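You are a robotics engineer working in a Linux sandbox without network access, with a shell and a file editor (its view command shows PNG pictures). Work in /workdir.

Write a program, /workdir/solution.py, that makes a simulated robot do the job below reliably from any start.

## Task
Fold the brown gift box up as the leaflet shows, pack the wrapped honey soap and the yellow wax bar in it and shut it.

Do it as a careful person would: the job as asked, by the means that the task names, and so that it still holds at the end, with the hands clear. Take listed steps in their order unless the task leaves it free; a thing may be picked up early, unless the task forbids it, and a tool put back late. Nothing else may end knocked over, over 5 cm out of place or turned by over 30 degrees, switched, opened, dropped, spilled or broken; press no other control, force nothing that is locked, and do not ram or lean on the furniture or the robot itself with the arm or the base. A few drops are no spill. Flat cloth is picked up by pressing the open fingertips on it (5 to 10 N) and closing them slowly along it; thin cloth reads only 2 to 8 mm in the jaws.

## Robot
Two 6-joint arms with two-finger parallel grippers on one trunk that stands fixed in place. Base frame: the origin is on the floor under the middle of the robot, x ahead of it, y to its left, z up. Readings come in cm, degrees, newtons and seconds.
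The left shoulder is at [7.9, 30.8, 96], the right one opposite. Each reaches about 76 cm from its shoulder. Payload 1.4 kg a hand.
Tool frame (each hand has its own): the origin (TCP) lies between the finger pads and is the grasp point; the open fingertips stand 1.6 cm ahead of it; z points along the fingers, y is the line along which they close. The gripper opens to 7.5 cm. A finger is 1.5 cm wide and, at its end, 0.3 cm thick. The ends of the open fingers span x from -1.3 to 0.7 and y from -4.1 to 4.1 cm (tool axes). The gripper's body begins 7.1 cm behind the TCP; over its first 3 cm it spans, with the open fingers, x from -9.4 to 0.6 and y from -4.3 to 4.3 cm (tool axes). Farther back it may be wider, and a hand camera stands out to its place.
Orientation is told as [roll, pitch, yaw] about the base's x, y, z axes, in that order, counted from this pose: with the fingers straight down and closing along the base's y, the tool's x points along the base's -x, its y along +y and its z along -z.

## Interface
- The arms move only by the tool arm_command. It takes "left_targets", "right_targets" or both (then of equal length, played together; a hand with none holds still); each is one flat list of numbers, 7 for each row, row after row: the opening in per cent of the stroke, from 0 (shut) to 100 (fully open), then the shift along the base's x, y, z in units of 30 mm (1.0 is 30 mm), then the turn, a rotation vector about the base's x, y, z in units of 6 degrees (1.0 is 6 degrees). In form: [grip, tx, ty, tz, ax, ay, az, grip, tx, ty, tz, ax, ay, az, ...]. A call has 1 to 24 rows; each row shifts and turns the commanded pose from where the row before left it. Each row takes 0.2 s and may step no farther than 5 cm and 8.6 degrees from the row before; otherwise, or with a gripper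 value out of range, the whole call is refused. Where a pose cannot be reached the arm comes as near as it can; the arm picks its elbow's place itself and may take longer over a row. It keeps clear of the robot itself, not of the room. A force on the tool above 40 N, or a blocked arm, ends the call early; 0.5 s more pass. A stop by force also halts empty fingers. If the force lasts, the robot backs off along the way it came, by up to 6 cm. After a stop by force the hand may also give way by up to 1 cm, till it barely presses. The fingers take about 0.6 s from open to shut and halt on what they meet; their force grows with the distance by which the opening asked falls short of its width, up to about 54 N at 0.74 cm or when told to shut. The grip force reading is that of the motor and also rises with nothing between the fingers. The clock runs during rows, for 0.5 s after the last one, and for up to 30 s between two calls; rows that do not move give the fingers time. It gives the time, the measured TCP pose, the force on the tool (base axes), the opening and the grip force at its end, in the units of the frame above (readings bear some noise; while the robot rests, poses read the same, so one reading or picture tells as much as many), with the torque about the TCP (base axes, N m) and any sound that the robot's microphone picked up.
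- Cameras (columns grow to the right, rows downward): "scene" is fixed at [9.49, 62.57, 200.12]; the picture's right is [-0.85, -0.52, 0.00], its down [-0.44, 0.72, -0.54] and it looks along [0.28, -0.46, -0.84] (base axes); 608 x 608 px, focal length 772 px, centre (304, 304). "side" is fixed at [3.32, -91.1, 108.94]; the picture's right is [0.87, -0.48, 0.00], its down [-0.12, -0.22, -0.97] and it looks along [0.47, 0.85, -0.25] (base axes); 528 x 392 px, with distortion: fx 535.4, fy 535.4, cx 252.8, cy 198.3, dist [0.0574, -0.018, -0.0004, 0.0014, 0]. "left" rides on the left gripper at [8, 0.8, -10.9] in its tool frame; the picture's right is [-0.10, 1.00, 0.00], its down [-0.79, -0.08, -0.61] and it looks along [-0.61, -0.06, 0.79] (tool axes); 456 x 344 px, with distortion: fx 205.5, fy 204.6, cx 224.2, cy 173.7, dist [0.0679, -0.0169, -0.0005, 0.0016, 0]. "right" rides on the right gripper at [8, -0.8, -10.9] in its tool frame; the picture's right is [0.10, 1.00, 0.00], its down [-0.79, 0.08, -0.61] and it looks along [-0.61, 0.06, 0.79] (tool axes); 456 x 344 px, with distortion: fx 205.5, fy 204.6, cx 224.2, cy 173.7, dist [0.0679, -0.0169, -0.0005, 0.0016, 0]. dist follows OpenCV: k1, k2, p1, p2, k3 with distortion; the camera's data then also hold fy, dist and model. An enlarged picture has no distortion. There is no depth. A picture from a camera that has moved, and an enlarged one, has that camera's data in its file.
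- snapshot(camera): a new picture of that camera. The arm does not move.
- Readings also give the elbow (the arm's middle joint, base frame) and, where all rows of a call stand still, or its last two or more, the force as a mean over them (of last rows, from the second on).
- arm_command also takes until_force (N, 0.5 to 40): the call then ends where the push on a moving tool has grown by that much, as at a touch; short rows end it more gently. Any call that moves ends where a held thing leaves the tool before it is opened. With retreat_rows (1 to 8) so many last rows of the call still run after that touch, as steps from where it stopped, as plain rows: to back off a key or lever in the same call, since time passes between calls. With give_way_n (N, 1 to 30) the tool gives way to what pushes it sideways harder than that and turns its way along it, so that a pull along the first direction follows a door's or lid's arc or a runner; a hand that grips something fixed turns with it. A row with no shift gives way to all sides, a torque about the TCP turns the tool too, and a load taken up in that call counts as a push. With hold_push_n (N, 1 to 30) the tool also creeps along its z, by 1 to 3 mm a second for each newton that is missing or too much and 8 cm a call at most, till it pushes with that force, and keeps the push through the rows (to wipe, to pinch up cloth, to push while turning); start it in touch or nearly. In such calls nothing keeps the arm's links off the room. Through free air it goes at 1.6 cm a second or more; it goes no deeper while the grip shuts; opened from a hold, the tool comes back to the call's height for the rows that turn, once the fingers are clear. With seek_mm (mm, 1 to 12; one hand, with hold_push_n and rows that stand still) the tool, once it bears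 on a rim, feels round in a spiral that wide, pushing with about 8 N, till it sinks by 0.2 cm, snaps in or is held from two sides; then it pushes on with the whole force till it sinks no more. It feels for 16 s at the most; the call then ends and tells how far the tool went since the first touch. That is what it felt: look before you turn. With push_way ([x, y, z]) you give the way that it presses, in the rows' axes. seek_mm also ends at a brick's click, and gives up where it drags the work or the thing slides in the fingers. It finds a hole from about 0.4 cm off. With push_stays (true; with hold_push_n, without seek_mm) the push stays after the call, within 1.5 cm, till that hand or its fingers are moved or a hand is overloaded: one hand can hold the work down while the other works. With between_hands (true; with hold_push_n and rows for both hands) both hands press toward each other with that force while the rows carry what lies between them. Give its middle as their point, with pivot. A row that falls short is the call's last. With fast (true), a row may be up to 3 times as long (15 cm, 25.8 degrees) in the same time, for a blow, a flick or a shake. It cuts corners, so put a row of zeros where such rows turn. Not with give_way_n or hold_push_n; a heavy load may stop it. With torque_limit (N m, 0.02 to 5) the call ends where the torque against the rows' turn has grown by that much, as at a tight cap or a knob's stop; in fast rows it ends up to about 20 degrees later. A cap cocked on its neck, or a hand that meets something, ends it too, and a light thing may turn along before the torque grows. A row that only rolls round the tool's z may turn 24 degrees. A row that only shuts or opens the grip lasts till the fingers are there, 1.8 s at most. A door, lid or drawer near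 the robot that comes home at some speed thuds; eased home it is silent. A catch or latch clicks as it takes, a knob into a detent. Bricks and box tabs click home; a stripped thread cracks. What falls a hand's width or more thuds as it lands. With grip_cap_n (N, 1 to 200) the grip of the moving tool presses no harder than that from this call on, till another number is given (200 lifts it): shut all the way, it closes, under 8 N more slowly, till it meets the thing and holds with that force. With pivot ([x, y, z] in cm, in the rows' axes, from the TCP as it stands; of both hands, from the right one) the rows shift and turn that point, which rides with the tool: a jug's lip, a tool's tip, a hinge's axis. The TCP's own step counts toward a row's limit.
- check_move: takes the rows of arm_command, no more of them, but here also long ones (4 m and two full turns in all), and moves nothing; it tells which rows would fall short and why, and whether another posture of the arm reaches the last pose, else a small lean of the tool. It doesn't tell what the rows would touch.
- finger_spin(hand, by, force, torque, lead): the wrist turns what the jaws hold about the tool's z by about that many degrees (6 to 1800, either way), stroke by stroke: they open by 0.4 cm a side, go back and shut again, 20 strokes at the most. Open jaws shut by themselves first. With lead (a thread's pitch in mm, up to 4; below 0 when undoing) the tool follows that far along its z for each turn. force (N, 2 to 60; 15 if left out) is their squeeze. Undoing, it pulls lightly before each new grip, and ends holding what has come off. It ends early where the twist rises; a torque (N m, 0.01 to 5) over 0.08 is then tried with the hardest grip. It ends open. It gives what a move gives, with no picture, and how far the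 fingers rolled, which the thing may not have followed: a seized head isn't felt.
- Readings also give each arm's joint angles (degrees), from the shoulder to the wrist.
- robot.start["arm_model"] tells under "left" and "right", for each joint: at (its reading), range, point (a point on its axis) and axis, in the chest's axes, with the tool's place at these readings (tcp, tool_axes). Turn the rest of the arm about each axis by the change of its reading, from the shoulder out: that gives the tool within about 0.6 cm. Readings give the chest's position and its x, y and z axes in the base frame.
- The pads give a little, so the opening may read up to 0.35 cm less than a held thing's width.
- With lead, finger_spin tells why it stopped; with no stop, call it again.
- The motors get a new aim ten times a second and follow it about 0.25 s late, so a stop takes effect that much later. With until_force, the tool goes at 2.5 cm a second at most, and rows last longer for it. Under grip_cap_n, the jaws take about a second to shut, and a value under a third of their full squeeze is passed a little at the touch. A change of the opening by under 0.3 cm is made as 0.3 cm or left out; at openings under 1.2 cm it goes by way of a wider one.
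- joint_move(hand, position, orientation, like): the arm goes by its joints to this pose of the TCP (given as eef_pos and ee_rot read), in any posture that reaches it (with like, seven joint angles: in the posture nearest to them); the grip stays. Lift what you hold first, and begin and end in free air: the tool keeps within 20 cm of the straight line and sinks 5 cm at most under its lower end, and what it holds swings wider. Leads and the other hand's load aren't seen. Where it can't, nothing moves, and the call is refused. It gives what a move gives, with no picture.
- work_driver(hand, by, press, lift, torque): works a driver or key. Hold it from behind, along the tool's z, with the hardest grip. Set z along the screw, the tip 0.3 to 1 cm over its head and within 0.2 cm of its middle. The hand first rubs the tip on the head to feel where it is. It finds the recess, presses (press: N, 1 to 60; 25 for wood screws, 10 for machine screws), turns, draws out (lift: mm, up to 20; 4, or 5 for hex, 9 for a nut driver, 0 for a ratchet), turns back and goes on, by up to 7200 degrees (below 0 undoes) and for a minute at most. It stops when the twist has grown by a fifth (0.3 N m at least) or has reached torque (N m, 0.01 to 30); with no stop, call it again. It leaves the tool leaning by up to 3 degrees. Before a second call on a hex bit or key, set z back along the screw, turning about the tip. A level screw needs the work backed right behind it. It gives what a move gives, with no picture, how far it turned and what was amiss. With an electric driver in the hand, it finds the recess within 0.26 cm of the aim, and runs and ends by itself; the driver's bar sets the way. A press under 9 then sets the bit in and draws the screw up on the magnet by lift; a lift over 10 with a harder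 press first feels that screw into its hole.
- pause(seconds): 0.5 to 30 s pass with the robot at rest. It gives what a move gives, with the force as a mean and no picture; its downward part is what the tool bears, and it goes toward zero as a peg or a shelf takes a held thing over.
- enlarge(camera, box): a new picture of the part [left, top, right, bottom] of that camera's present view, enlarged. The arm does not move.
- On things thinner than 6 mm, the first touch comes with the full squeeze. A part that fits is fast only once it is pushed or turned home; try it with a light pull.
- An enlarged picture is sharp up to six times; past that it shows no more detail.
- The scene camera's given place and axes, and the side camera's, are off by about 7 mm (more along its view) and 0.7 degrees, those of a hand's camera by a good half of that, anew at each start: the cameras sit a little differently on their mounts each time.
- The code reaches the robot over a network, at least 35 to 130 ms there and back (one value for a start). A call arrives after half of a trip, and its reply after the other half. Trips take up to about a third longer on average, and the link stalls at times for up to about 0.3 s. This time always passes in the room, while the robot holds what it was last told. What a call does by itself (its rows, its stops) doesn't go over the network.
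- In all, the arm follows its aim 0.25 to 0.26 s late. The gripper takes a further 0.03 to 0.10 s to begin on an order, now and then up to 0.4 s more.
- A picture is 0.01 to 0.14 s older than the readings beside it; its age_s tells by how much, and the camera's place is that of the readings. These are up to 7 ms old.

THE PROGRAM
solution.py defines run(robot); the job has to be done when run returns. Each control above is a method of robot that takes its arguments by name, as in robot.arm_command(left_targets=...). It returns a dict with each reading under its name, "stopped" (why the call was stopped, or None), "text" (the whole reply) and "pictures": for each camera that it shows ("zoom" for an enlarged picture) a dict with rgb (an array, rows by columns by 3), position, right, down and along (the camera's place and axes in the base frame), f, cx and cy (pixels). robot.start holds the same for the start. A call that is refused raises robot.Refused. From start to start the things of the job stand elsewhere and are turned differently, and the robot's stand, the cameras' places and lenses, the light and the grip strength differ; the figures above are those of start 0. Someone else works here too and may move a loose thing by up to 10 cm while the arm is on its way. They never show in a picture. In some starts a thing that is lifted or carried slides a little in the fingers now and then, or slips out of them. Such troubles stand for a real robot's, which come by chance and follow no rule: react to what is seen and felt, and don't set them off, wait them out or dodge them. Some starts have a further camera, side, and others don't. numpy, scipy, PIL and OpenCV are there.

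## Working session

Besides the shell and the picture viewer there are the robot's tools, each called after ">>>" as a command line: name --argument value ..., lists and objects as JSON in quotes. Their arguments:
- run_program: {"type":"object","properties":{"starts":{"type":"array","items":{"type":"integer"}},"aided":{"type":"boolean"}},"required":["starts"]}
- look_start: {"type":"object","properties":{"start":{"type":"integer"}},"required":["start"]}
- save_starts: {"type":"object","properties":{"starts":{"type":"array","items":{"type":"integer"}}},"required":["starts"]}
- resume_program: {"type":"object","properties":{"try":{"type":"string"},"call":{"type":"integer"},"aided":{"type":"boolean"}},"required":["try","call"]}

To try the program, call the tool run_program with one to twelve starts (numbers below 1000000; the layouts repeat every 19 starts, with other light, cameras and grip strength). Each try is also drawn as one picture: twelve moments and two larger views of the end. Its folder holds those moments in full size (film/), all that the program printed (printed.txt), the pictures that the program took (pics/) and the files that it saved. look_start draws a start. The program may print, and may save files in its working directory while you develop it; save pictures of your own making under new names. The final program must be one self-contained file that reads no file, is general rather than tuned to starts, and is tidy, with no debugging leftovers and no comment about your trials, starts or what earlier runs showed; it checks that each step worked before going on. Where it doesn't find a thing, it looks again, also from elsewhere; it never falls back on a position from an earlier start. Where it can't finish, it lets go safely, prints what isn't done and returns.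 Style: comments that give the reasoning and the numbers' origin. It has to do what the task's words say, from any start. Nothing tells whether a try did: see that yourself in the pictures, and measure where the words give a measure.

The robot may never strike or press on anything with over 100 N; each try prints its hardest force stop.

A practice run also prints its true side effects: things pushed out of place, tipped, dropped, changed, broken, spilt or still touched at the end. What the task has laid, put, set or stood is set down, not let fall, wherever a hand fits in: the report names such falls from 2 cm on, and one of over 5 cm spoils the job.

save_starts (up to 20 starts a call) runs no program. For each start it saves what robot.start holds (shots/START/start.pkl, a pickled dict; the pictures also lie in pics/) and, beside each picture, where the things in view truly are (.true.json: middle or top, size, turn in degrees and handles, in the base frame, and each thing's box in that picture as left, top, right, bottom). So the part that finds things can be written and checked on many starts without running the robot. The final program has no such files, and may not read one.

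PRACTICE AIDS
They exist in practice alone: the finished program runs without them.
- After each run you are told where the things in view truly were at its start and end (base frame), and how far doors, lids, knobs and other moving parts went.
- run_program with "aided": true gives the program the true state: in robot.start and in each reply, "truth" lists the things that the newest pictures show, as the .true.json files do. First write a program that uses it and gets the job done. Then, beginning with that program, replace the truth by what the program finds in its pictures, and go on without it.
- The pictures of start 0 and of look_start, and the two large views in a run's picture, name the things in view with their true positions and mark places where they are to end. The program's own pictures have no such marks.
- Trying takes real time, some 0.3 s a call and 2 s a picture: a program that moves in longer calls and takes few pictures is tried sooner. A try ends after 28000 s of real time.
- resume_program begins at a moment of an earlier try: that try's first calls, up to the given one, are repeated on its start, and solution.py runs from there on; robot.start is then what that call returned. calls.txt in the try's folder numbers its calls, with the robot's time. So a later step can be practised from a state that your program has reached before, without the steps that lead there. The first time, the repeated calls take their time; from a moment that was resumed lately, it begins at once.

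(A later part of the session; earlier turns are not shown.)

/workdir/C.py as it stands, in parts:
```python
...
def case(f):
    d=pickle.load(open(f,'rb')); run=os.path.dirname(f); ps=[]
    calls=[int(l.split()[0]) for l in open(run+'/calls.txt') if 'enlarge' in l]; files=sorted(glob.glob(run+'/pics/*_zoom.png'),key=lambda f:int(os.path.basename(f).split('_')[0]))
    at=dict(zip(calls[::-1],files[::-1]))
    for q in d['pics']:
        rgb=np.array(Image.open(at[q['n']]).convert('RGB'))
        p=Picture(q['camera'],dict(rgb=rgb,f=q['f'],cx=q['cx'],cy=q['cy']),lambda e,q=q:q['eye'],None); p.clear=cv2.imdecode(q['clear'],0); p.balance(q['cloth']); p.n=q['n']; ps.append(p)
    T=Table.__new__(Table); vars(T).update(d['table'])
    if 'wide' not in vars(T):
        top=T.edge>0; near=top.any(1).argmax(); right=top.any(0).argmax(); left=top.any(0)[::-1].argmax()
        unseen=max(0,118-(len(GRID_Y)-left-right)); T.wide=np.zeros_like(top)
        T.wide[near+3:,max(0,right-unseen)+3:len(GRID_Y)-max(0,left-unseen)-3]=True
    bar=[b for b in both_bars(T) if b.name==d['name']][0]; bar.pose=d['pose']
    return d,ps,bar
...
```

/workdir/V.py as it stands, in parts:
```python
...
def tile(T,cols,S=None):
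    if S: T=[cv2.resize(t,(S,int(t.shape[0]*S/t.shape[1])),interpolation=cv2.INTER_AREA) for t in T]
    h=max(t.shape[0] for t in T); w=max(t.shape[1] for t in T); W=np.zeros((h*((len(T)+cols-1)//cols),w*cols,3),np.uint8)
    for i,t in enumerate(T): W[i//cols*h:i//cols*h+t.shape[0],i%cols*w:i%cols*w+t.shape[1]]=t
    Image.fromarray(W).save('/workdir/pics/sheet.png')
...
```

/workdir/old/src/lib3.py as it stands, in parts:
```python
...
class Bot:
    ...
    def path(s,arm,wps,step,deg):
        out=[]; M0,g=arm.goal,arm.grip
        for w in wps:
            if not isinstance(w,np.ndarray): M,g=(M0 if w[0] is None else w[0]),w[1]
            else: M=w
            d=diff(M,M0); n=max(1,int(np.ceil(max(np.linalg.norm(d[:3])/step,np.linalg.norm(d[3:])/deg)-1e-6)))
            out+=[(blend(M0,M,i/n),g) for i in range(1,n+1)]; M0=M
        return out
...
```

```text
truly, at the start (base frame, cm): brown gift box middle [48.9, 9.2, 74.1], turned 172.0 degrees; wrapped honey soap middle [34.1, 23.1, 75.0], turned -101.0 degrees; brown gift box inside top [48.8, 8.8, 74.3], turned 172.0 degrees; yellow wax bar middle [34.7, -20.4, 74.8], turned -13.0 degrees; brown gift box right lid wing middle [36.2, -6.2, 74.1], turned to 0.0 degrees (shut 90.0, open 0.0); brown gift box right inner wall middle [29.6, 11.8, 74.1], turned to 0.0 degrees (shut 90.0, open 0.0); brown gift box right wall top middle [33.0, 11.4, 74.1], turned to 0.0 degrees (shut 90.0, open 0.0); brown gift box right back ear middle [36.5, 2.4, 74.1], turned to 0.0 degrees (shut 90.0, open 0.0); brown gift box right outer wall middle [36.5, 10.9, 74.1], turned to -0.0 degrees (shut 90.0, open 0.0); brown gift box right front ear middle [38.7, 19.1, 74.1], turned to -0.0 degrees (shut 90.0, open 0.0); brown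 gift box lid middle [46.6, -7.6, 74.1], turned to -0.0 degrees (shut 90.0, open 0.0); brown gift box back wall middle [47.7, 0.7, 74.1], turned to -0.0 degrees (shut 90.0, open 0.0); brown gift box tuck flap middle [45.5, -15.5, 74.1], turned to -0.0 degrees (shut 90.0, open 0.0); brown gift box front wall middle [50.0, 17.7, 74.1], turned to 0.0 degrees (shut 90.0, open 0.0); brown gift box left lid wing middle [57.0, -9.0, 74.1], turned to 0.0 degrees (shut 90.0, open 0.0); brown gift box left back ear middle [59.0, -0.6, 74.1], turned to 0.0 degrees (shut 90.0, open 0.0)
truly, at the end (base frame, cm): brown gift box middle [38.0, 0.0, 74.1], turned -90.0 degrees; wrapped honey soap middle [38.8, 2.7, 75.3], turned 179.0 degrees; brown gift box inside top [38.4, 0.0, 74.3], turned -90.0 degrees; yellow wax bar middle [38.9, -3.5, 75.1], turned -2.0 degrees; brown gift box left wall top middle [38.0, 9.0, 80.5], turned to 81.4 degrees (shut 90.0, open 0.0); brown gift box right wall top middle [38.1, -9.0, 80.5], turned to 84.2 degrees (shut 90.0, open 0.0); brown gift box left outer wall middle [38.0, 9.3, 77.3], turned to 89.6 degrees (shut 90.0, open 0.0); brown gift box left front ear middle [35.0, 9.0, 77.2], turned to 89.5 degrees (shut 90.0, open 0.0); brown gift box right outer wall middle [38.1, -9.4, 77.3], turned to 89.6 degrees (shut 90.0, open 0.0); brown gift box left inner wall middle [38.0, 8.6, 77.5], turned to 97.9 degrees (shut 90.0, open 0.0); brown gift box right front ear middle [35.0, -9.0, 77.2], turned to 89.5 degrees (shut 90.0, open 0.0); brown gift box left back ear middle [41.0, 9.0, 77.1], turned to 89.5 degrees (shut 90.0, open 0.0); brown gift box right inner wall middle [38.1, -8.6, 77.4], turned to 95.1 degrees (shut 90.0, open 0.0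); brown gift box left lid wing middle [38.1, 7.7, 77.9], turned to 101.6 degrees (shut 90.0, open 0.0); brown gift box right back ear middle [41.0, -9.0, 77.1], turned to 89.5 degrees (shut 90.0, open 0.0); brown gift box right lid wing middle [38.2, -7.8, 77.9], turned to 101.2 degrees (shut 90.0, open 0.0)
truly, parts that move: brown gift box right lid wing turns from 90 (shut) to 0 (open) degrees: 0 at the start, 0 to 168.9 on the way, 101.2 at the end; brown gift box right inner wall turns from 90 (shut) to 0 (open) degrees: 0 at the start, 0 to 107.6 on the way, 95.1 at the end; brown gift box right wall top turns from 90 (shut) to 0 (open) degrees: 0 at the start, -0.1 to 99.2 on the way, 84.2 at the end; brown gift box right back ear turns from 90 (shut) to 0 (open) degrees: 0 at the start, -22 to 141.5 on the way, 89.5 at the end; brown gift box right outer wall turns from 90 (shut) to 0 (open) degrees: -0 at the start, -0.6 to 90.4 on the way, 89.6 at the end; brown gift box right front ear turns from 90 (shut) to 0 (open) degrees: -0 at the start, -6.9 to 148.2 on the way, 89.5 at the end; brown gift box lid turns from 90 (shut) to 0 (open) degrees: -0 at the start, -5.1 to 91.3 on the way, 91.3 at the end; brown gift box back wall turns from 90 (shut) to 0 (open) degrees: -0 at the start, -0.1 to 144.3 on the way, 91.2 at the end
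The box is folded, packed and shut.

start 1019: the program ran to its end; ended at 1068 s after 631 calls; force stops 0; side effects: none; picture: runs/136_start1019/film.png
truly, at the start (base frame, cm): brown gift box middle [36.1, 12.3, 74.1], turned 79.0 degrees; wrapped honey soap middle [51.8, 46.3, 75.0], turned 100.0 degrees; brown gift box inside top [35.7, 12.4, 74.3], turned 79.0 degrees; yellow wax bar middle [45.2, -20.5, 74.8], turned 93.0 degrees; brown gift box right back ear middle [30.1, 25.1, 74.1], turned to 0.0 degrees (shut 90.0, open 0.0); brown gift box right outer wall middle [38.6, 24.6, 74.1], turned to -0.0 degrees (shut 90.0, open 0.0); brown gift box right wall top middle [39.2, 28.0, 74.1], turned to 0.0 degrees (shut 90.0, open 0.0); brown gift box back wall middle [27.7, 14.0, 74.1], turned to -0.0 degrees (shut 90.0, open 0.0); brown gift box right lid wing middle [21.5, 26.0, 74.1], turned to 0.0 degrees (shut 90.0, open 0.0); brown gift box right inner wall middle [39.9, 31.4, 74.1], turned to 0.0 degrees (shut 90.0, open 0.0); brown gift box right front ear middle [46.6, 21.9, 74.1], turned to -0.0 degrees (shut 90.0, open 0.0); brown gift box lid middle [19.5, 15.6, 74.1], turned to -0.0 degrees (shut 90.0, open 0.0); brown gift box front wall middle [44.5, 10.7, 74.1], turned to 0.0 degrees (shut 90.0, open 0.0); brown gift box left back ear middle [25.6, 2.8, 74.1], turned to 0.0 degrees (shut 90.0, open 0.0); brown gift box tuck flap middle [11.6, 17.2, 74.1], turned to -0.0 degrees (shut 90.0, open 0.0); brown gift box left outer wall middle [33.7, 0.1, 74.1], turned to -0.0 degrees (shut 90.0, open 0.0)
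truly, at the end (base frame, cm): brown gift box middle [37.5, 1.0, 74.1], turned -91.0 degrees; wrapped honey soap middle [38.2, 3.8, 75.3], turned 178.0 degrees; brown gift box inside top [37.9, 1.0, 74.3], turned -91.0 degrees; yellow wax bar middle [38.3, -2.5, 75.1], turned 178.0 degrees; brown gift box left wall top middle [37.6, 10.0, 80.5], turned to 82.9 degrees (shut 90.0, open 0.0); brown gift box right wall top middle [37.3, -8.0, 80.5], turned to 83.1 degrees (shut 90.0, open 0.0); brown gift box left outer wall middle [37.6, 10.3, 77.3], turned to 89.6 degrees (shut 90.0, open 0.0); brown gift box left front ear middle [34.6, 10.0, 77.2], turned to 89.5 degrees (shut 90.0, open 0.0); brown gift box left inner wall middle [37.6, 9.6, 77.4], turned to 96.4 degrees (shut 90.0, open 0.0); brown gift box left back ear middle [40.6, 9.9, 77.1], turned to 89.5 degrees (shut 90.0, open 0.0); brown gift box right outer wall middle [37.3, -8.4, 77.3], turned to 89.6 degrees (shut 90.0, open 0.0); brown gift box left lid wing middle [37.7, 8.7, 78.0], turned to 102.6 degrees (shut 90.0, open 0.0); brown gift box right front ear middle [34.2, -8.0, 77.2], turned to 89.5 degrees (shut 90.0, open 0.0); brown gift box right inner wall middle [37.3, -7.7, 77.4], turned to 96.2 degrees (shut 90.0, open 0.0); brown gift box right back ear middle [40.2, -8.1, 77.1], turned to 89.5 degrees (shut 90.0, open 0.0); brown gift box right lid wing middle [37.4, -6.8, 77.9], turned to 101.1 degrees (shut 90.0, open 0.0)
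truly, parts that move: brown gift box right back ear turns from 90 (shut) to 0 (open) degrees: 0 at the start, -23.8 to 141.5 on the way, 89.5 at the end; brown gift box right outer wall turns from 90 (shut) to 0 (open) degrees: -0 at the start, -0 to 90.4 on the way, 89.6 at the end; brown gift box right wall top turns from 90 (shut) to 0 (open) degrees: 0 at the start, 0 to 99.1 on the way, 83.1 at the end; brown gift box back wall turns from 90 (shut) to 0 (open) degrees: -0 at the start, -0.1 to 145 on the way, 91.2 at the end; brown gift box right lid wing turns from 90 (shut) to 0 (open) degrees: 0 at the start, 0 to 168.6 on the way, 101.1 at the end; brown gift box right inner wall turns from 90 (shut) to 0 (open) degrees: 0 at the start, 0 to 111.8 on the way, 96.2 at the end; brown gift box right front ear turns from 90 (shut) to 0 (open) degrees: -0 at the start, -7.3 to 146.3 on the way, 89.5 at the end; brown gift box lid turns from 90 (shut) to 0 (open) degrees: -0 at the start, -6.1 to 91.3 on the way, 91.3 at the end
The box is folded, packed and shut.
```

```bash
cd /workdir; ls runs/136_start1010 runs/136_start1010/film; grep -c enlarge runs/136_start1010/calls.txt; sed -n 1,3p runs/136_start1010/calls.txt | cut -c1-200; grep -n -i "limit\|stop" runs/136_start1012/calls.txt | cut -c1-200 | head
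```

```text
runs/136_start1010:
calls.txt
film
film.png
pics
printed.txt
solution.py

runs/136_start1010/film:
00_0s.png
01_38s.png
02_75s.png
03_102s.png
04_146s.png
05_214s.png
06_330s.png
07_496s.png
08_689s.png
09_807s.png
10_968s.png
11_1112s.png
178
1 1.6 s arm_command
2 3.8 s arm_command
3 3.9 s enlarge
```

View /workdir/runs/136_start1010/film.png

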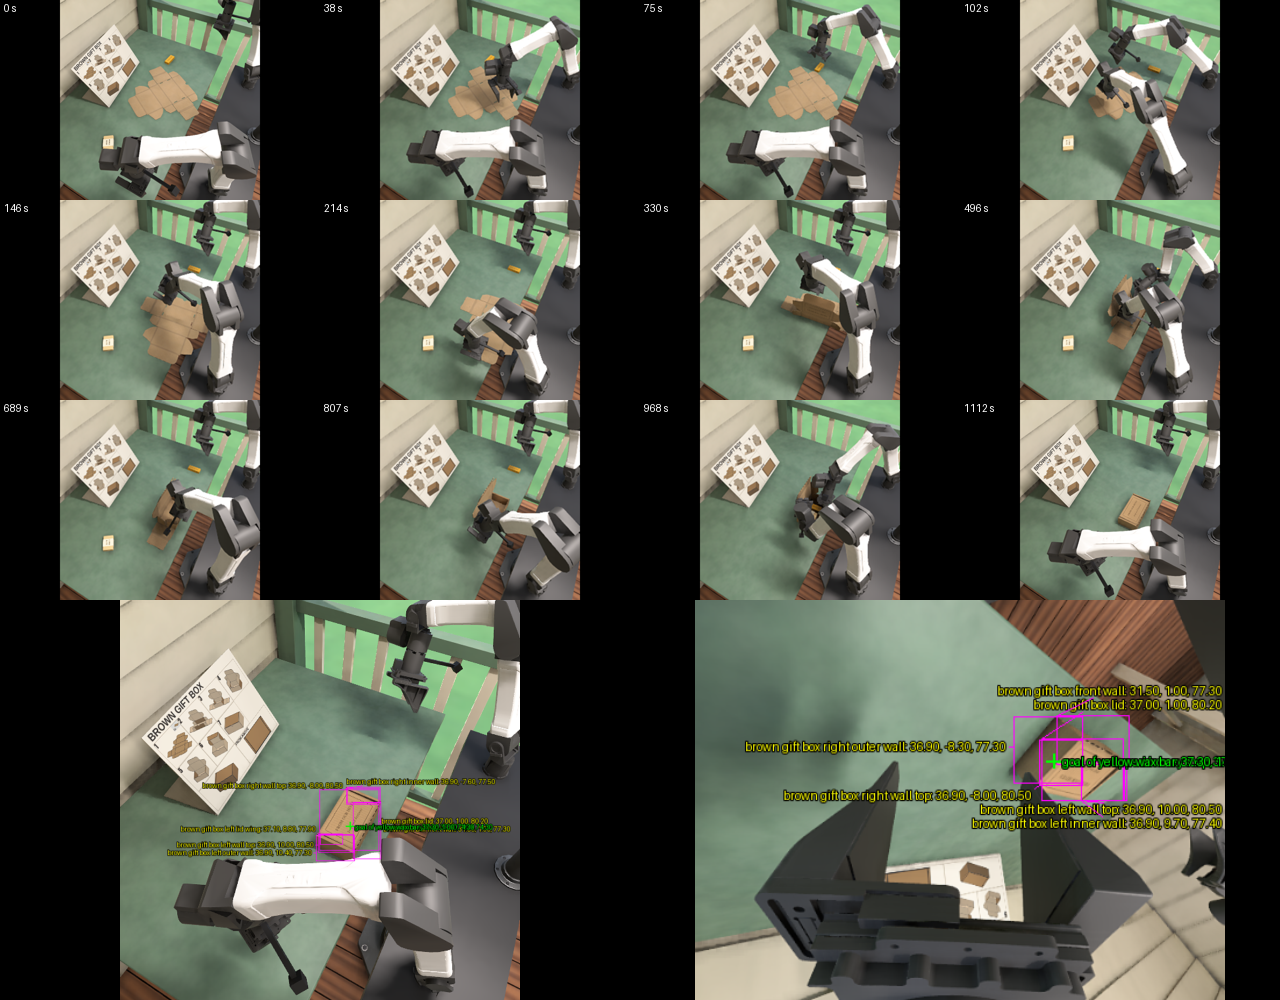

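View /workdir/runs/136_start1015/film.png

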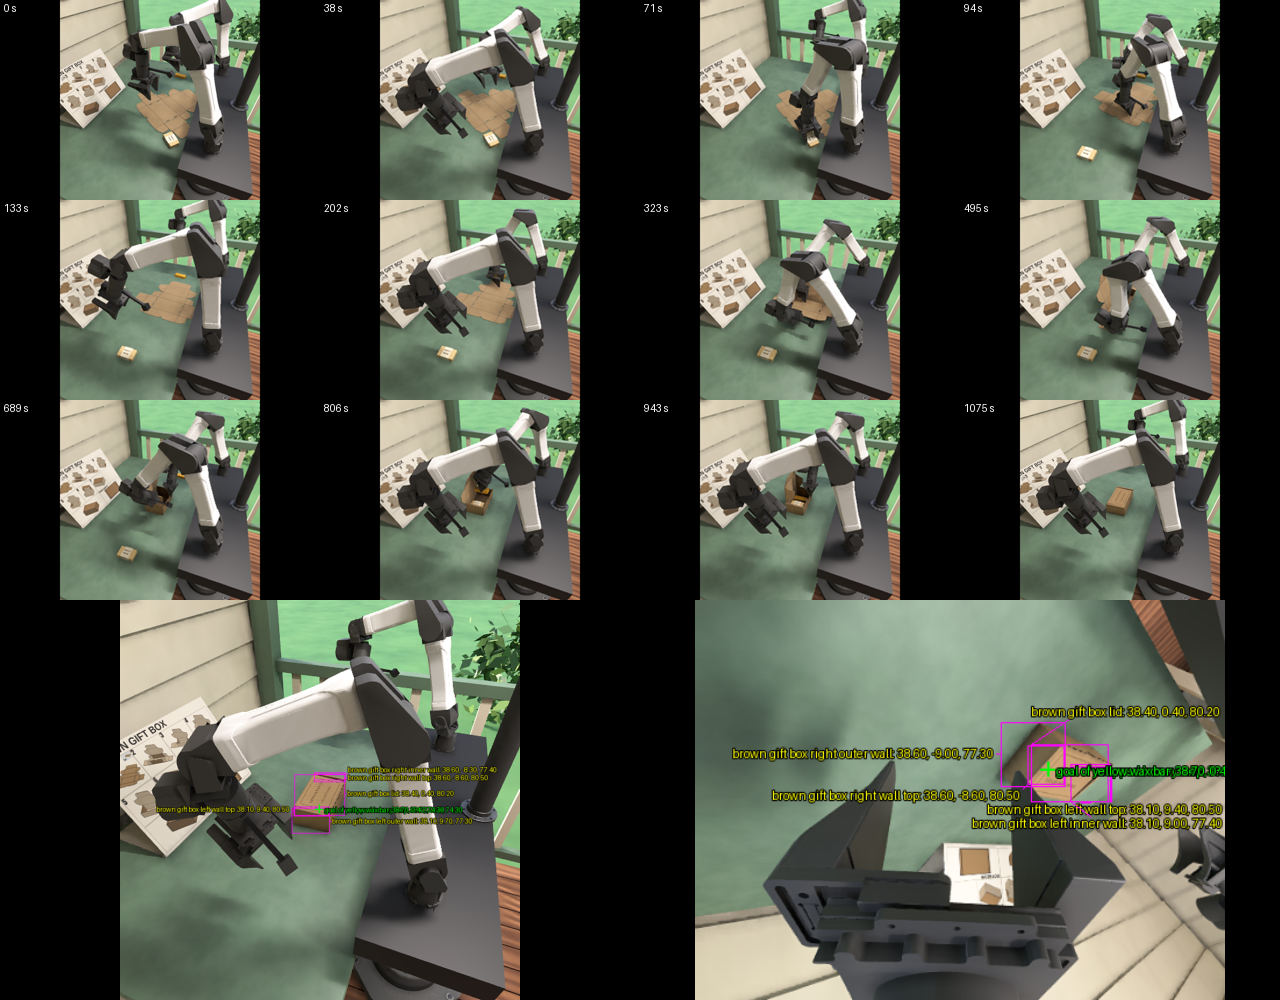

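```bash
cd /workdir; cat > g9.py <<'E'
from V import *
import sys
T=[]
for run in sorted(glob.glob('runs/%s_*'%sys.argv[1])):
    calls=[l.split() for l in open(run+'/calls.txt')]; ts=[float(c[1]) for c in calls if 'enlarge' in c[3]]; end=float(calls[-1][1])
    files=sorted(glob.glob(run+'/pics/*_zoom.png'),key=lambda f:int(os.path.basename(f).split('_')[0])); best=(0,None,0)
    for f,t in zip(files,ts):
        if end-260<t<end-60:
            a=np.array(Image.open(f).convert('RGB')).astype(float)+6; y=(a[...,1]/a[...,2]>2)&(a[...,0]>110)
            if y.mean()>best[0]: best=(y.mean(),f,t,y)
    img=np.array(Image.open(best[1]).convert('RGB')); ys,xs=np.nonzero(best[3]); R=max(3.2*best[3].sum()**.5,40); k=150/R; m=np.median(xs),np.median(ys)
    img=cv2.warpAffine(img,np.array([[k,0,150-k*m[0]],[0,k,150-k*m[1]]]),(300,300)); cv2.putText(img,'%s %ds'%(run[-4:],best[2]),(2,14),0,.5,(255,0,0),1); T.append(img)
tile(T,4)
E
python3 g9.py 136
```

```text
(no output)
```

View /workdir/pics/sheet.png

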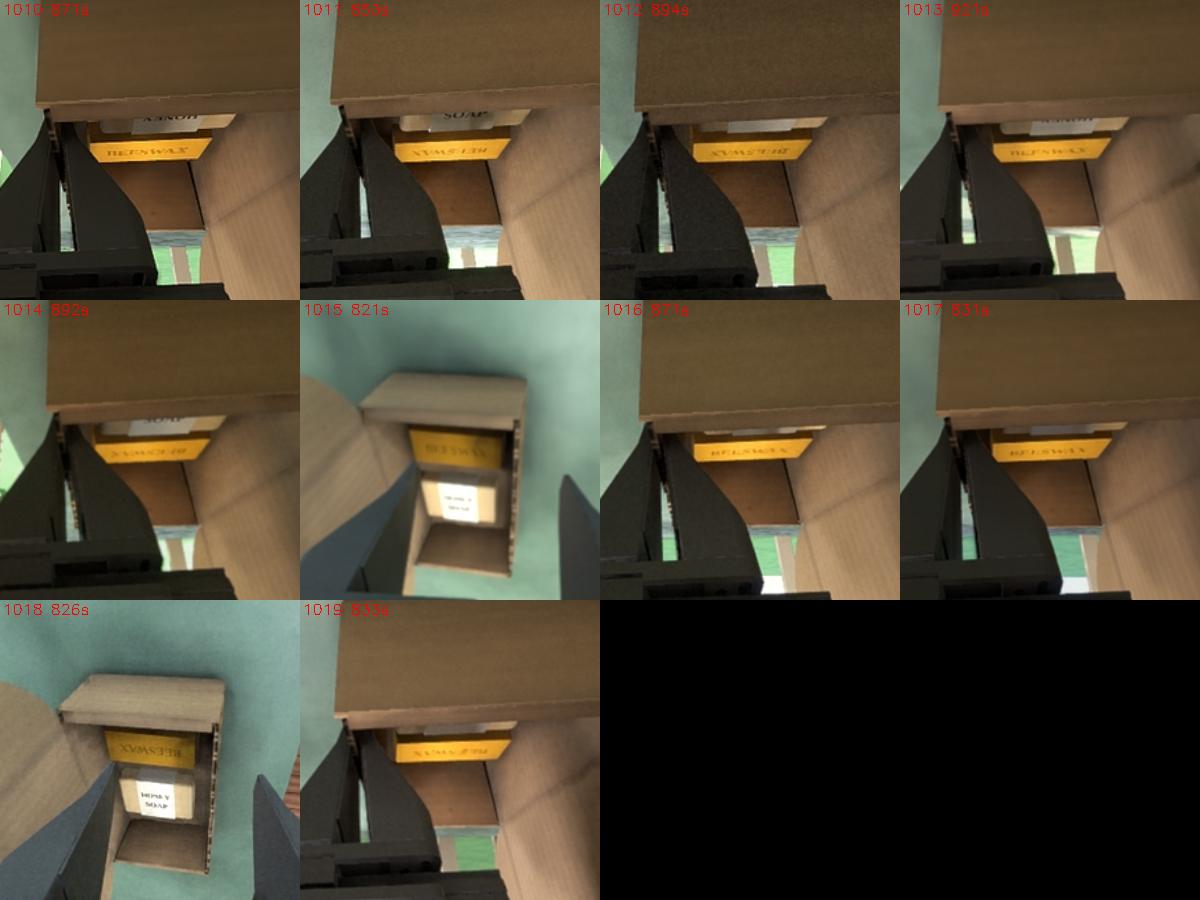

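```bash
cd /workdir; cat fin/65_sides*; grep -l "40 N" runs/1[12]*/log.txt runs/13*/log.txt 2>/dev/null
```

```text
# ======================================================================================
# Ears and side walls. The lid now points away from the robot, and each hand works on the
# flaps of its own side while the other holds the box.
# ======================================================================================

def side_crease(job, arm):
    return Crease(job.eyes.box, (-arm.side * SIDE, 0), (-arm.side, 0))


def loose_walls(job):
    """The first finished side holds both walls upright."""
    return {} if job.locked else {"front": (55, 110), "back": (45, 110)}


def fold_ear(job, arm, wall):
    """Push an ear in from outside, low down where the wall is stiff, and on into the box."""
    hands, crease = job.hands, side_crease(job, arm)
    way, lean = (1, 62) if wall == "back" else (-1, 58)

    def at(e, depth, w=1.9):
        return crease.pose(e, w, lean, way * (WALL + 0.13 - depth), swing=swing)

    # At the front, the hand's camera comes near the robot; less swing keeps it off.
    outside = -2 - 4 * cos(job.eyes.angle(wall))
    for swing in (30,) if wall == "back" else (10, 5, 0, -5):
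        approach = [at(10, 2, 6), at(7.5, 0), at(6.5, outside), at(3, outside)]
        if hands.can_follow(arm, approach, lean=10):
            break
    log("ear swing", swing)  #DEV
    hands.travel(arm, To(approach[0], 0, ZERO, TIP), *approach[1:], step=2)
    # The path ends with the ear at about 135 degrees; the push turns with the ear.
    hands.push_along(arm, [
        To(at(e, depth), force=-force * (way * cos(angle) * crease.t + sin(angle) * crease.e))
        for e, depth, angle, force in ((3, 0, 0, 1.5), (3, 1.5, 20, 2), (2, 2.9, 45, 2), (0, 3.1, 80, 2.3),
                                       (-2, 3.1, 100, 2.3), (-3.3, 3.1, 110, 2.3))])
    hands.wait(20)
    arm.bias = np.zeros(6)
    hands.move(arm, To(at(0, 3.1), force=ZERO), at(4, 3.1), at(8, 3, 4), step=1)
    hands.move(arm, at(10, 3, 9))
    ear = f"{arm.name} {wall} ear"
    job.eyes.expect_angles({ear: 85})
    job.eyes.look(folds={**loose_walls(job), ear: (0, 110)})


def fold_ears(job, arm):
    hands, holder = job.hands, job.hands.other(arm)
    put_back(job)
    crease = side_crease(job, holder)

    def at(w, e=-6.5):
        return crease.pose(e + 0.4 * w, w, 22, -2.6, back=8)

    hands.travel(holder, To(at(12, 1), 0, ZERO, TIP))
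    hold_down(hands, holder, at, 16)
    for wall in ("front", "back"):
        if job.eyes.angle(f"{arm.name} {wall} ear") < 68:
            fold_ear(job, arm, wall)
    let_go(hands, holder)
    hands.move(holder, at(9, -7.5), at(12, 1))
    park(hands, arm, holder)
    job.eyes.look(folds=loose_walls(job))


def front_grasp(arm, wall):
    """In the box's frame: the hand on its own half of the front wall, holding it at an angle."""
    out = -arm.side * X
    return tool_at(4.4 * out + (0, -WALL - 3.6 * cos(wall), 3.7),
                   rot(X, 90 - wall) @ axes(-sin(25) * out - cos(25) * Z, out))


def out_of_place(job, leeway=1):
    miss = difference(job.place, job.eyes.box)
    return norm(miss[:3]) > 1.2 * leeway or abs(miss[5]) > 3 * leeway


def take_front_wall(job, arm):
    """Pinch the front wall, and put the box back if it has shifted. Returns the hand's pose."""
    hands, eyes = job.hands, job.eyes
    grasp = front_grasp(arm, 90 if job.locked else 87)
    seen = eyes.box @ shifted(grasp, -1.8 * cos(eyes.angle("front")) * Y)
    if out_of_place(job, 3):        # a wing, 16 cm high, may then stand in the straight way
        hands.travel(arm, To(shifted(seen, 18 * Z), 4, ZERO, TIP))
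    hands.travel(arm, To(shifted(seen, 7 * Z), 4, ZERO, TIP), step=2.5)
    hands.move(arm, seen, step=1.5)
    hands.settle(arm)
    hands.move(arm, To(eyes.box @ grasp, 2))
    pinch(hands, arm, 200)
    if out_of_place(job):
        slide_box(job, arm, grasp)
        hands.travel(arm, eyes.box @ grasp)
        eyes.look(moved=1.5, folds=loose_walls(job))
    return arm.aim.pose


def leave_front_wall(hands, arm):
    hands.move(arm, To(force=ZERO))
    hands.grip(arm, 4)
    hands.travel(arm, arm.aim.pose @ pose(position=-9 * Z), step=1.5)
    park(hands, arm)


def put_back(job, leeway=1.7):
    """Put a shifted box back. On a turned box, only the hand that then leans toward the robot
    keeps its wrist off the lid."""
    if out_of_place(job, leeway):
        miss = difference(job.eyes.box, job.place)
        arm = job.hands.left if miss[5] + 0.8 * miss[1] > 0 else job.hands.right
        take_front_wall(job, arm)
        leave_front_wall(job.hands, arm)
        job.eyes.look(moved=1.5, folds=loose_walls(job))


def tipped(box, deg):
    """The motion that tips the box about its back edge, raising the front."""
    return about(apply(box, (0, WALL + 0.1, 0)), -box[:3, 0], deg)


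def raise_side(job, arm, grasp):
    """The holder tips the box, so that a finger gets under the side flap and can lift it."""
    hands, eyes, holder = job.hands, job.eyes, job.hands.other(arm)
    crease, outer = side_crease(job, arm), arm.name + " outer"

    def at(e, w):
        return crease.pose(e, w, 50, -3.2)

    hands.move(holder, tipped(eyes.box, 12) @ grasp, step=0.5, turn=3)
    hands.travel(arm, To(at(16, 5), 0, ZERO, TIP), step=2.5)
    hands.move(arm, at(15.5, 0.8), step=1.5)
    hands.move(arm, at(12, 0.8), step=0.8)
    hands.move(holder, grasp, To(force=-12 * Z), step=0.5, turn=3)
    eyes.expect_angles({outer: 4})
    eyes.glance(moved=1, folds={**loose_walls(job), outer: (0, 20)})
    crease = side_crease(job, arm)
    hands.push_along(arm, [To(at(*polar((0, 0.1), angle, 11.2)), force=1.3 * crease.inward(angle))
                           for angle in (15, 35, 55, 75, 90)])
    arm.bias = np.zeros(6)
    hands.move(arm, *[To(at(*polar((0, 0.1), angle, 11.2)), force=ZERO) for angle in (70, 50, 35)],
               at(15, 6), at(15, 13), step=1.5)
    eyes.expect_angles({outer: 38})
    eyes.look(folds={**loose_walls(job), outer: (0, 80)})
    if eyes.angle(outer) < 20:
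        raise Trouble("the finger did not get under the side flap")


def behind_wing(job, arm, e, angle):
    """The fingertip behind the flat wing, for a back wall at this angle."""
    t, w = polar((WALL + 0.8, 0), angle, 12.5)
    return side_crease(job, arm).pose(e, w, 62, t, swing=10)


def push_back_wall(job, arm, angle):
    """Friction in the crease keeps the back wall anywhere from 63 to 85 degrees. Unless it is
    near the top of that, its ears stand too high for the side walls to be rolled over them."""
    at, low = partial(behind_wing, job, arm), min(job.eyes.angle("back") - 12, 66)
    job.hands.travel(arm, To(at(14, 75), 0, ZERO, TIP), at(9, low), at(2.8, low), step=2)
    job.hands.move(arm, at(2.8, 70), at(2.8, 80), at(2.8, angle), step=0.7)


def leave_back_wall(job, arm):
    job.hands.move(arm, behind_wing(job, arm, 2.8, 75), behind_wing(job, arm, 8, 75), step=1)
    job.hands.move(arm, side_crease(job, arm).pose(16, 12, 50, -3))
    job.eyes.expect_angles({"back": 84})


def over_side(crease, e, w, lean=50, gap=0):
    """The inner finger's pad at a place; with a negative gap, the outer finger's.
    Leaning back as the hand comes upright keeps the wrist off the lid; low down, the hand has to
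    go farther in for that, or its fingers would rest on the front wall."""
    return crease.pose(e, w, lean, -3 + 0.3 * max(0, 2.6 - w), -gap, back=18 * max(0, 1 - lean / 50))


def roll_side(job, arm):
    """Stand the side flap up and roll its inner wall over the ears, with the open hand astride
    the wall; then squeeze the two walls together."""
    hands, eyes, crease = job.hands, job.eyes, side_crease(job, arm)
    at = partial(over_side, crease)

    def rolled(angle, radius, lean, gap=None, clear=0):
        """The inner finger on the inner wall at this angle to the table; where no gap is given,
        the outer finger stays just clear of the outer wall."""
        e, w = polar(polar((0, HEIGHT + CARD / 2), min(angle - 20, 160), 0.68), angle, radius)
        e, w = e + CARD / 2 * sin(angle) + 0.3 * (angle < 180), w - CARD / 2 * cos(angle)
        gap, push = gap or clear - e, 3.5 * crease.inward(angle)
        return To(at(e, w, lean, gap), gap, push if angle <= 200 else push * Z, crease.pad(-gap))

    def stood_up(angle, radius, lean, gap, force=0):
        """The outer finger on the outer wall, the inner finger over what is bent already."""
        return To(at(*polar((0.2, 0), angle, radius), lean, -gap), gap, force * crease.inward(angle),
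                  crease.pad(gap))

    under = min(eyes.angle(arm.name + " outer") - 6, 60)
    if eyes.angle(arm.name + " top") + eyes.angle(arm.name + " inner") < 45:
        hands.travel(arm, To(at(16, 12), 0, ZERO, TIP), at(15, 5, 58), at(*polar((0, 0), under, 10.5), 58),
                     step=2)
        hands.push_along(arm, [To(at(*polar((0, 0.1), angle, 11)), force=1.1 * crease.inward(angle))
                               for angle in (max(55, under + 8), 75, 90, 98)])
        hands.push_along(arm, [rolled(120, 4.5, 40, 2), rolled(140, 4.5, 28, 4), rolled(160, 4.3, 14, 6),
                               rolled(180, 4.2, 4, 6.2)])
        hands.push_along(arm, [rolled(195, 4.1, 0, clear=1)])
    else:       # it has been rolled before, and has sprung back
        hands.travel(arm, stood_up(40, 18, 55, OPEN), stood_up(25, 11, 58, OPEN),
                     stood_up(under - 4, 5.3, 58, OPEN), step=1.5)
        hands.push_along(arm, [stood_up(angle, 5.3, lean, gap, 3) for angle, lean, gap in (
            (62, 50, 7), (75, 42, 6.5), (86, 30, 6), (88, 14, 5.2))], each=1, gain=0.5)
    hands.push_along(arm, [rolled(angle, radius, 0, clear=clear) for angle, radius, clear in (
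        (210, 4, 0.6), (225, 3.9, 0.3), (240, 3.9, 0.14))], each=1)
    # From 250 degrees on the tabs rub on the floor, and the inner wall has to slide up between the
    # pads. Friction locks that unless they squeeze in the wall's lowest third.
    arm.bias = np.zeros(6)
    hands.move(arm, To(at(-2.7, 2.6, 0, 3), 3, ZERO, crease.pad(-3)), at(-2.7, 1.2, 0, 3), step=0.7)
    peek(job, "die")  #DEV
    # The finished wall is 0.96 thick. If it sticks on the way there, ease off and try again.
    hands.move(arm, To(at(-0.82, 1.4, 0, 0.96), 1.6, ZERO, crease.pad(-0.96)))
    for ease in (0.6, 0.6, 0.9, 1.2, 1.2, 0.6):
        gap = hands.grip(arm, 0)
        log("die gap", gap, hands.reading[arm.name + "_grip_force"], hands.lag(arm))  #DEV
        if gap < 1.02:
            break
        hands.grip(arm, gap + ease)
    if not 0.6 < gap < 1.2:
        raise Trouble("the inner wall is not between the fingers")


def seat_tabs(job, arm, clicks):
    """With the doubled wall in the jaws, stroke it down till both tabs have clicked. The grip
    is light, so that the fingers slide on the outer wall and draw the inner one along."""
    hands = job.hands
    hands.grip(arm, 1.6)
    hands.move(arm, over_side(side_crease(job, arm), -0.82, 3.4, 0, 0.96), step=1)
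    hands.grip(arm, 0)
    hands.grip(arm, 0, 8)       # eased off from a hard grip; closing lightly often overshoots
    for _ in range(3):
        hands.move(arm, To(force=-21 * Z), To())
        log("seat", hands.gap(arm), hands.reading[arm.name + "_grip_force"], hands.lag(arm))  #DEV
        if hands.clicks < clicks: peek(job, "seat")  #DEV
        sunk = max(0, hands.lag(arm)[2])
        hands.move(arm, To(shifted(arm.aim.pose, -sunk * Z), force=ZERO))
        if hands.clicks >= clicks:
            break


def leave_side(job, arm):
    """High enough to clear the inner wall, should that spring back."""
    job.hands.grip(arm, 3)
    job.hands.travel(arm, over_side(side_crease(job, arm), -1.8, 12, 0, 3), step=1)
    park(job.hands, arm)


def side_folds(job, arm):
    """The top is too narrow to be measured; the inner wall's angle takes up its error."""
    return {**loose_walls(job), arm.name + " outer": (0, 95), arm.name + " top": (0, 0),
            arm.name + " inner": (0, 180)}


def fold_side(job, arm):
    hands, eyes, holder = job.hands, job.eyes, job.hands.other(arm)
    outer, top, inner = (f"{arm.name} {name}" for name in ("outer", "top", "inner"))
    clicks = 2 * len(job.locked) + 2        # one for each tab
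    put_back(job, 3)
    if eyes.angle(outer) < 83:
        grasp = take_front_wall(job, holder)
        if eyes.angle(outer) < 20:
            raise_side(job, arm, grasp)
        else:
            hands.move(holder, To(force=-12 * Z))
        if eyes.angle("back") < 81:
            push_back_wall(job, arm, 93)
            leave_back_wall(job, arm)
            eyes.look(folds=loose_walls(job))
        roll_side(job, arm)
    else:       # the tabs have caught in their slots, but are not home
        take_front_wall(job, holder)
        crease = side_crease(job, arm)
        hands.travel(arm, To(over_side(crease, -1.8, 10, 0, 3), 3, ZERO, crease.pad(-0.96)))
        hands.move(arm, over_side(crease, -1.8, 3.4, 0, 3), step=1.5)
        hands.settle(arm)
    seat_tabs(job, arm, clicks)
    if hands.clicks < clicks and not job.locked:
        # The back ear holds the wall's top up, and gives way only if its own wall is righted.
        leave_front_wall(hands, holder)
        push_back_wall(job, holder, 97)
        seat_tabs(job, arm, clicks)
        leave_back_wall(job, holder)
        leave_side(job, arm)
        park(hands, holder)
    else:
        leave_side(job, arm)
        leave_front_wall(hands, holder)
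    eyes.expect_angles({outer: 90, top: 80, inner: 100})
    eyes.look(moved=1.5, folds=side_folds(job, arm) if hands.clicks < clicks else loose_walls(job))
    if hands.clicks >= clicks:
        job.locked.append(arm)
        eyes.lock({outer: 90, top: 84, inner: 96, f"{arm.name} front ear": 90, f"{arm.name} back ear": 90})
        eyes.look(folds={"front": (85, 91), "back": (80, 91)})


runs/119_start358/log.txt
runs/119_start361/log.txt
runs/119_start362/log.txt
runs/125_start377/log.txt
```

```bash
cd /workdir; cat fin/30_arm*
```

```text
# ======================================================================================
# The arms. Their readings are off by up to 1.5 cm and 6 degrees and their joints are soft,
# so every move is planned in true poses and turned into commands through a model.
# ======================================================================================

TIP = np.array([0.05, 0, 1.6])      # the shut fingers' end, in the tool frame
OPEN = 7.5                          # the jaws' widest gap

# Degrees per N m: the give of the motors' position loops (80 and 10 N m/rad), which the
# readings show, and that of the gears behind them, which they don't.
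MOTOR_GIVE = np.degrees(1 / np.array([80, 80, 80, 10, 10, 10]))
GEAR_GIVE = np.array([0.095, 0.095, 0.095, 0.33, 0.33, 0.33])
FRICTION_LAG = np.array([0.06, 0.25, 0.12, 0.12, 0.2, 0.08])     # degrees that a joint trails

# An arm's 22 unknown errors and their spread: the joints' zeros, the mount of the arm and
# that of its camera (a shift and a turn each), and the sag of joints 2 to 5 per N m of
# their load. PLAY is what is left over at each joint from one pose to the next.
ARM_ERRORS = np.r_[np.zeros(18), 0.03, 0.04, 0.3, 0.35]
ARM_SPREAD = np.r_[1.5, 1.5, 1.5, 2, 2.5, 2.5, 0.6, 0.6, 0.6, 1.2, 1.2, 0.5,
                   0.6, 0.4, 0.4, 0.6, 0.6, 0.6, 0.05, 0.05, 0.1, 0.15]
PLAY = np.array([0.15, 0.12, 0.15, 0.25, 0.25, 0.25])

# One waypoint: the tool's true pose, the jaws' gap, the force to push with and the point of
# the tool that pushes. What is left out stays as it was.
To = namedtuple("To", "pose gap force point", defaults=(None,) * 4)
# One row: the same, with the joints, the way each last moved, how far beyond them the motors
# are aimed, and the pose that is commanded for that.
Aim = namedtuple("Aim", "pose gap force point joints way lead command")


class Trouble(Exception):
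    """A step did not go as planned."""


def tool_at(place, rotation, point=TIP):
    """The pose that puts a point of the tool at a place."""
    return pose(rotation, place - rotation @ point)


def block(xs, ys, zs):
    return np.array([(x, y, z) for x in xs for y in ys for z in zs], float)


def hand_parts(gap):
    """The hand as convex parts, with a margin: two fins, the body, the camera's stick."""
    fins = [np.r_[block((-0.8, 1), (s * (gap / 2 - 0.25), s * (gap / 2 + 0.5)), (1.9,)),
                  block((-7.3, 1), (s * (gap / 2 - 0.25), s * (gap / 2 + 2.4)), (-5.4, -7.6))]
            for s in (-1, 1)]
    return fins + [block((-9.9, 1), (-4.8, 4.8), (-5.4, -11)),
                   block((0, 10.5), (-2.5, 2.5), (-9.5, -14))]


class Arm:
    def __init__(self, start, name):
        self.name, self.side = name, 1 if name == "left" else -1
        model, chest = start["arm_model"][name], np.array(start["chest position"])
        self.used = [0, 1, 3, 4, 5, 6]      # the third of the seven readings is no joint
        self.zero, self.limits, points, directions = (
            np.array(model[key], float)[self.used] for key in ("at", "range", "point", "axis"))
        self.points, self.directions = points + chest, unit(directions)
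        self.tool = squared_up(model["tool_axes"], np.array(model["tcp"]) + chest)
        self.camera = inverse(self.read_pose(start)) @ camera_pose(start["pictures"][name])
        self.errors = ARM_ERRORS.copy()
        self.aim = Aim(None, OPEN, ZERO, TIP, None, None, None, None)
        self.halt(start)
        self.stopped = False    # since a stop, the commanded pose is known only roughly
        self.trail = []         # the poses through which a bar in the jaws has come

    def read_pose(self, reading):
        turn = Rotation.from_euler("xyz", reading[self.name + "_ee_rot"], degrees=True)
        return pose(turn.as_matrix() @ DOWN, reading[self.name + "_eef_pos"])

    def read_joints(self, reading):
        return np.array(reading[self.name + "_joint angles"])[self.used]

    def recount(self, reading):
        """In free air the command lies just the friction's lag beyond the reading."""
        self.aim = self.aim._replace(command=self.chain(self.read_joints(reading) + self.aim.lead)[0])

    def notice_slack(self, reading):
        """The force is read from the motors. If it is gone though the command should lie far beyond
        the tool, the robot has dropped that command and counts on from where it stands."""
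        here = self.read_pose(reading)
        if (norm(self.aim.force) > 10 and norm(reading[self.name + "_contact_force"]) < 4
                and norm(difference(self.aim.command, here)[:3]) > 2):
            log("SLACK", self.name, reading["stopped"])  #DEV
            self.aim, self.stopped = self.aim._replace(command=here), True

    def halt(self, reading):
        """After a stop the robot counts on from where it stands."""
        self.aim = self.aim._replace(force=ZERO, point=TIP)
        self.aim = self.aim._replace(pose=self.true_pose(reading), joints=self.read_joints(reading),
                                     way=np.zeros(6), lead=np.zeros(6), command=self.read_pose(reading))
        self.bias = np.zeros(6)

    def chain(self, joints):
        """The tool's pose as the robot reckons it, and each joint's place and axis."""
        m, points, directions = np.eye(4), [], []
        for point, direction, turn in zip(self.points, self.directions, joints - self.zero):
            points.append(apply(m, point))
            directions.append(m[:3, :3] @ direction)
            m = m @ about(point, direction, turn)
        return m @ self.tool, np.array(points), np.array(directions)

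    def jacobian(self, joints, point=ZERO):
        tool, points, directions = self.chain(joints)
        return np.r_[np.radians(np.cross(directions, apply(tool, point) - points)).T, directions.T]

    def torques(self, joints, force, point):
        return np.degrees(force @ self.jacobian(joints, point)[:3]) / 100

    def model(self, joints, errors):
        """The tool's true pose at these joint readings, with nothing pushing on it."""
        tool, points, directions = self.chain(joints)
        # Rough masses (kg) of the links; the fitted sag takes up their error.
        centres = np.r_[(points[1:3] + points[2:4]) / 2, points[4:], [apply(tool, (-4.4, 0, -9))]]
        masses = np.triu(np.ones((4, 5))) * (1.4, 1, 0.45, 0.4, 0.7)
        levers = masses @ centres - masses.sum(axis=1)[:, None] * points[1:5]
        load = 0.098 * (levers[:, 0] * directions[1:5, 1] - levers[:, 1] * directions[1:5, 0])
        tool = self.chain(joints + errors[:6] + np.r_[0, errors[18:] * load, 0])[0]
        middle = pose(position=(35, 0, 80))
        return nudged(middle, errors[6:12]) @ inverse(middle) @ tool

    def locator(self, reading):
        """The tool's true pose at this reading, as a function of the arm's errors."""
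        joints = self.read_joints(reading)
        rounding = inverse(self.chain(joints)[0]) @ self.read_pose(reading)
        joints = joints - GEAR_GIVE * self.torques(joints, self.aim.force, self.aim.point)
        return lambda errors: self.model(joints, errors) @ rounding

    def true_pose(self, reading):
        return self.locator(reading)(self.errors)

    def solve(self, goal, joints, point=TIP):
        """Joints that bring the tool to a true pose, and by how much they miss (cm, degrees).
        At a joint's limit the turn gives way, not the point."""
        low, high = self.limits[:, 0] + 2, self.limits[:, 1] - 2
        weight = np.array([1, 1, 1, 0.02, 0.02, 0.02])
        for _ in range(25):
            now = self.model(joints, self.errors)
            miss = np.r_[apply(goal, point) - apply(now, point), difference(goal, now)[3:]]
            if np.abs(miss).max() < 0.03:
                break
            slope = self.jacobian(joints, point) * weight[:, None]
            for _ in range(3):
                step = np.linalg.solve(slope.T @ slope + 1e-6 * np.eye(6), slope.T @ (miss * weight))
                blocked = ((joints <= low) & (step < 0)) | ((joints >= high) & (step > 0))
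                if not blocked.any():
                    break
                slope[:, blocked] = 0
            if np.abs(step).max() < 0.01:
                break
            joints = np.clip(joints + step * min(1, 15 / np.abs(step).max()), low, high)
        return joints, norm(miss[:3]), norm(miss[3:])

    def reaches(self, poses, lean=1):
        """The joints at each pose of a path, or None if one of them is out of reach. The arm is
        stretched straight when the elbow reads 13 degrees, and steers badly near that."""
        joints, path = np.array([-20 * self.side, 30, 80, 40, 80, -20 * self.side]), []
        for goal in poses:
            joints, miss, turn = self.solve(goal, joints)
            if miss > 0.1 or turn > lean or joints[2] < 35:
                return None
            path.append(joints)
        return path

    def plan(self, waypoints, step, turn, slack):
        """Rows through the waypoints, which may be missed by slack cm. A force is made by
        aiming as far beyond the pose as the joints give under it."""
        rows, last = [], self.aim
        for to in waypoints:
            to = to if isinstance(to, To) else To(to)
            goal, gap, force, point = (old if new is None else new for new, old in zip(to, last))
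            span = difference(goal, last.pose)
            count = int(max(norm(span[:3]) / step, norm(span[3:]) / turn,
                            norm(force - last.force) / 3) + 0.999) or 1
            first = last
            for share in np.arange(1, count + 1) / count:
                now, push = nudged(first.pose, share * span), first.force + share * (force - first.force)
                joints, miss, lean = self.solve(now, last.joints, point)
                if miss > slack or lean > 40:
                    raise Trouble(f"the {self.name} hand cannot reach {np.round(now[:3, 3])}")
                way = np.clip(last.way + (joints - last.joints) / 0.3, -1, 1)
                lead = (self.bias + way * FRICTION_LAG
                        + (MOTOR_GIVE + GEAR_GIVE) * self.torques(joints, push, point))
                last = Aim(self.model(joints, self.errors) if max(miss, lean) > 0.1 else now,
                           first.gap + share * (gap - first.gap), push, point, joints, way, lead,
                           self.chain(np.clip(joints + lead, *self.limits.T))[0])
                rows.append(last)
        return rows


class Hands:
    """Moves both arms and keeps the newest readings."""

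    def __init__(self, robot):
        self.robot, self.reading, self.clicks = robot, robot.start, 0
        self.left, self.right = self.arms = Arm(robot.start, "left"), Arm(robot.start, "right")

    def other(self, arm):
        return self.right if arm is self.left else self.left

    def call(self, control, **arguments):
        reply = getattr(self.robot, control)(**arguments)
        dev_call(self, control, reply)  #DEV
        if "left_eef_pos" in reply:
            self.reading = reply
        self.clicks += sum(line.count("click") for line in re.findall(r"heard:.*", reply["text"]))
        return reply

    def where(self, arm):
        return arm.true_pose(self.reading)

    def gap(self, arm):
        return self.reading[arm.name + "_gripper_width"]

    def wait(self, seconds):
        self.call("pause", seconds=seconds)

    @staticmethod
    def row(gap, change):
        return [float(np.clip(100 * gap / OPEN, 0, 100)), *map(float, change / (3, 3, 3, 6, 6, 6))]

    def move(self, arm, *waypoints, beside=(), step=3.0, turn=7.5, slack=0.5, **options):
        """Move an arm through waypoints, at most step cm and turn degrees a row; the other
        arm goes through the waypoints beside at the same time."""
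        plans = {arm: arm.plan(waypoints, step, turn, slack)}
        if beside:
            plans[self.other(arm)] = self.other(arm).plan(beside, step, turn, slack)
        count = max(map(len, plans.values()))
        plans = {a: rows + rows[-1:] * (count - len(rows)) for a, rows in plans.items()}
        at, hitches = 0, 0
        while at < count:
            targets, sent = {a.name + "_targets": [] for a in plans}, []
            before = [a.aim for a in self.arms]
            while at < count and len(sent) < 24:
                changes = {a: difference(rows[at].command, a.aim.command) for a, rows in plans.items()}
                parts = 1 + int(max(max(norm(c[:3]) / 4.8, norm(c[3:]) / 8.4) for c in changes.values()))
                for a, change in changes.items():
                    a.aim = plans[a][at]._replace(command=nudged(a.aim.command, change / parts))
                    targets[a.name + "_targets"] += self.row(a.aim.gap, change / parts)
                sent.append((at, {a: a.aim for a in plans}))
                at += parts == 1
            try:
                reply = self.call("arm_command", **targets, **options)
            except self.robot.Refused as refusal:
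                self.left.aim, self.right.aim = before
                raise Trouble(f"the move was refused: {refusal}")
            for a in self.arms:
                a.notice_slack(reply)
            short = re.search(r"out of reach.*?row (\d+).*short by ([\d.]+) cm", reply["text"])
            if not (reply["stopped"] or short):
                continue
            # Card that touches both fingers counts as held, and ends the call when it slides
            # off them. That is no trouble, as it is with a bar.
            slid = (not arm.trail and "left the tool" in reply["text"]
                    and re.search(r"in row (\d+)", reply["text"]))
            hitches += 1
            self.left.stopped = self.right.stopped = True
            if hitches > 8 or (reply["stopped"] and not slid):
                for a in self.arms:
                    a.halt(reply)
                raise Trouble(f"the move was stopped: {reply['stopped'] or 'out of reach'}")
            # The call ended in that row, and the robot counts on from where it has got to.
            at, aims = sent[min(int((slid or short).group(1)), len(sent)) - 1]
            at += not slid
            for a in self.arms:
                a.aim = aims.get(a, a.aim)
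                if slid:
                    plans.setdefault(a, [a.aim] * count)
                    a.aim = a.aim._replace(command=a.read_pose(reply))
                elif f"{a.name} hand out of reach" in reply["text"]:
                    a.recount(reply)
            if not slid and float(short.group(2)) > slack + 1:
                raise Trouble("the hands are in each other's way or too near the robot")

    def grip(self, arm, gap, force=200):
        """Open or shut the jaws, wait till they rest, and tell their gap."""
        for _ in range(3):
            before = self.gap(arm)
            self.move(arm, To(gap=gap), grip_cap_n=force)
            if abs(self.gap(arm) - before) < 0.1 or abs(self.gap(arm) - gap) < 0.15:
                break
        return self.gap(arm)

    def lag(self, arm):
        """From where the pushing point is to where it should be."""
        return apply(arm.aim.pose, arm.aim.point) - apply(self.where(arm), arm.aim.point)

    def steer(self, arm, gain):
        """Make the next rows allow for a share of what the arm now lags behind, except along a
        way in which it can hardly move."""
        miss = difference(arm.aim.pose, self.where(arm))
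        arm.bias = arm.bias + gain * np.linalg.lstsq(arm.jacobian(arm.aim.joints), miss, rcond=0.02)[0]

    def settle(self, arm, rounds=1):
        """In free air, take out the few millimetres by which friction stops the arm short."""
        for _ in range(rounds):
            if norm(self.lag(arm)) > 0.08:
                self.steer(arm, 1)
                self.move(arm, To())

    def push_along(self, arm, waypoints, each=2, step=0.6, gain=0.7):
        """Move against the card's resistance, correcting the lag on the way."""
        for i in range(0, len(waypoints), each):
            self.move(arm, *waypoints[i:i + each], step=step)
            dev_lag(self, arm)  #DEV
            self.steer(arm, gain)

    def travel(self, arm, *waypoints, step=3.0):
        """Move through free air: corrections that were made elsewhere no longer hold."""
        arm.bias = np.zeros(6)
        self.move(arm, *waypoints, step=step, slack=6)

    def can_follow(self, arm, poses, lean=1):
        """Are these poses in reach one after the other, and clear of the robot itself?"""
        path = arm.reaches(poses, lean)
        if path is None:
            return False
        rows, last = [], arm.aim.command
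        for joints in path:
            command = arm.chain(joints)[0]
            rows += self.row(arm.aim.gap, difference(command, last))
            last = command
        return "short" not in self.call("check_move", **{arm.name + "_targets": rows})["text"]
```

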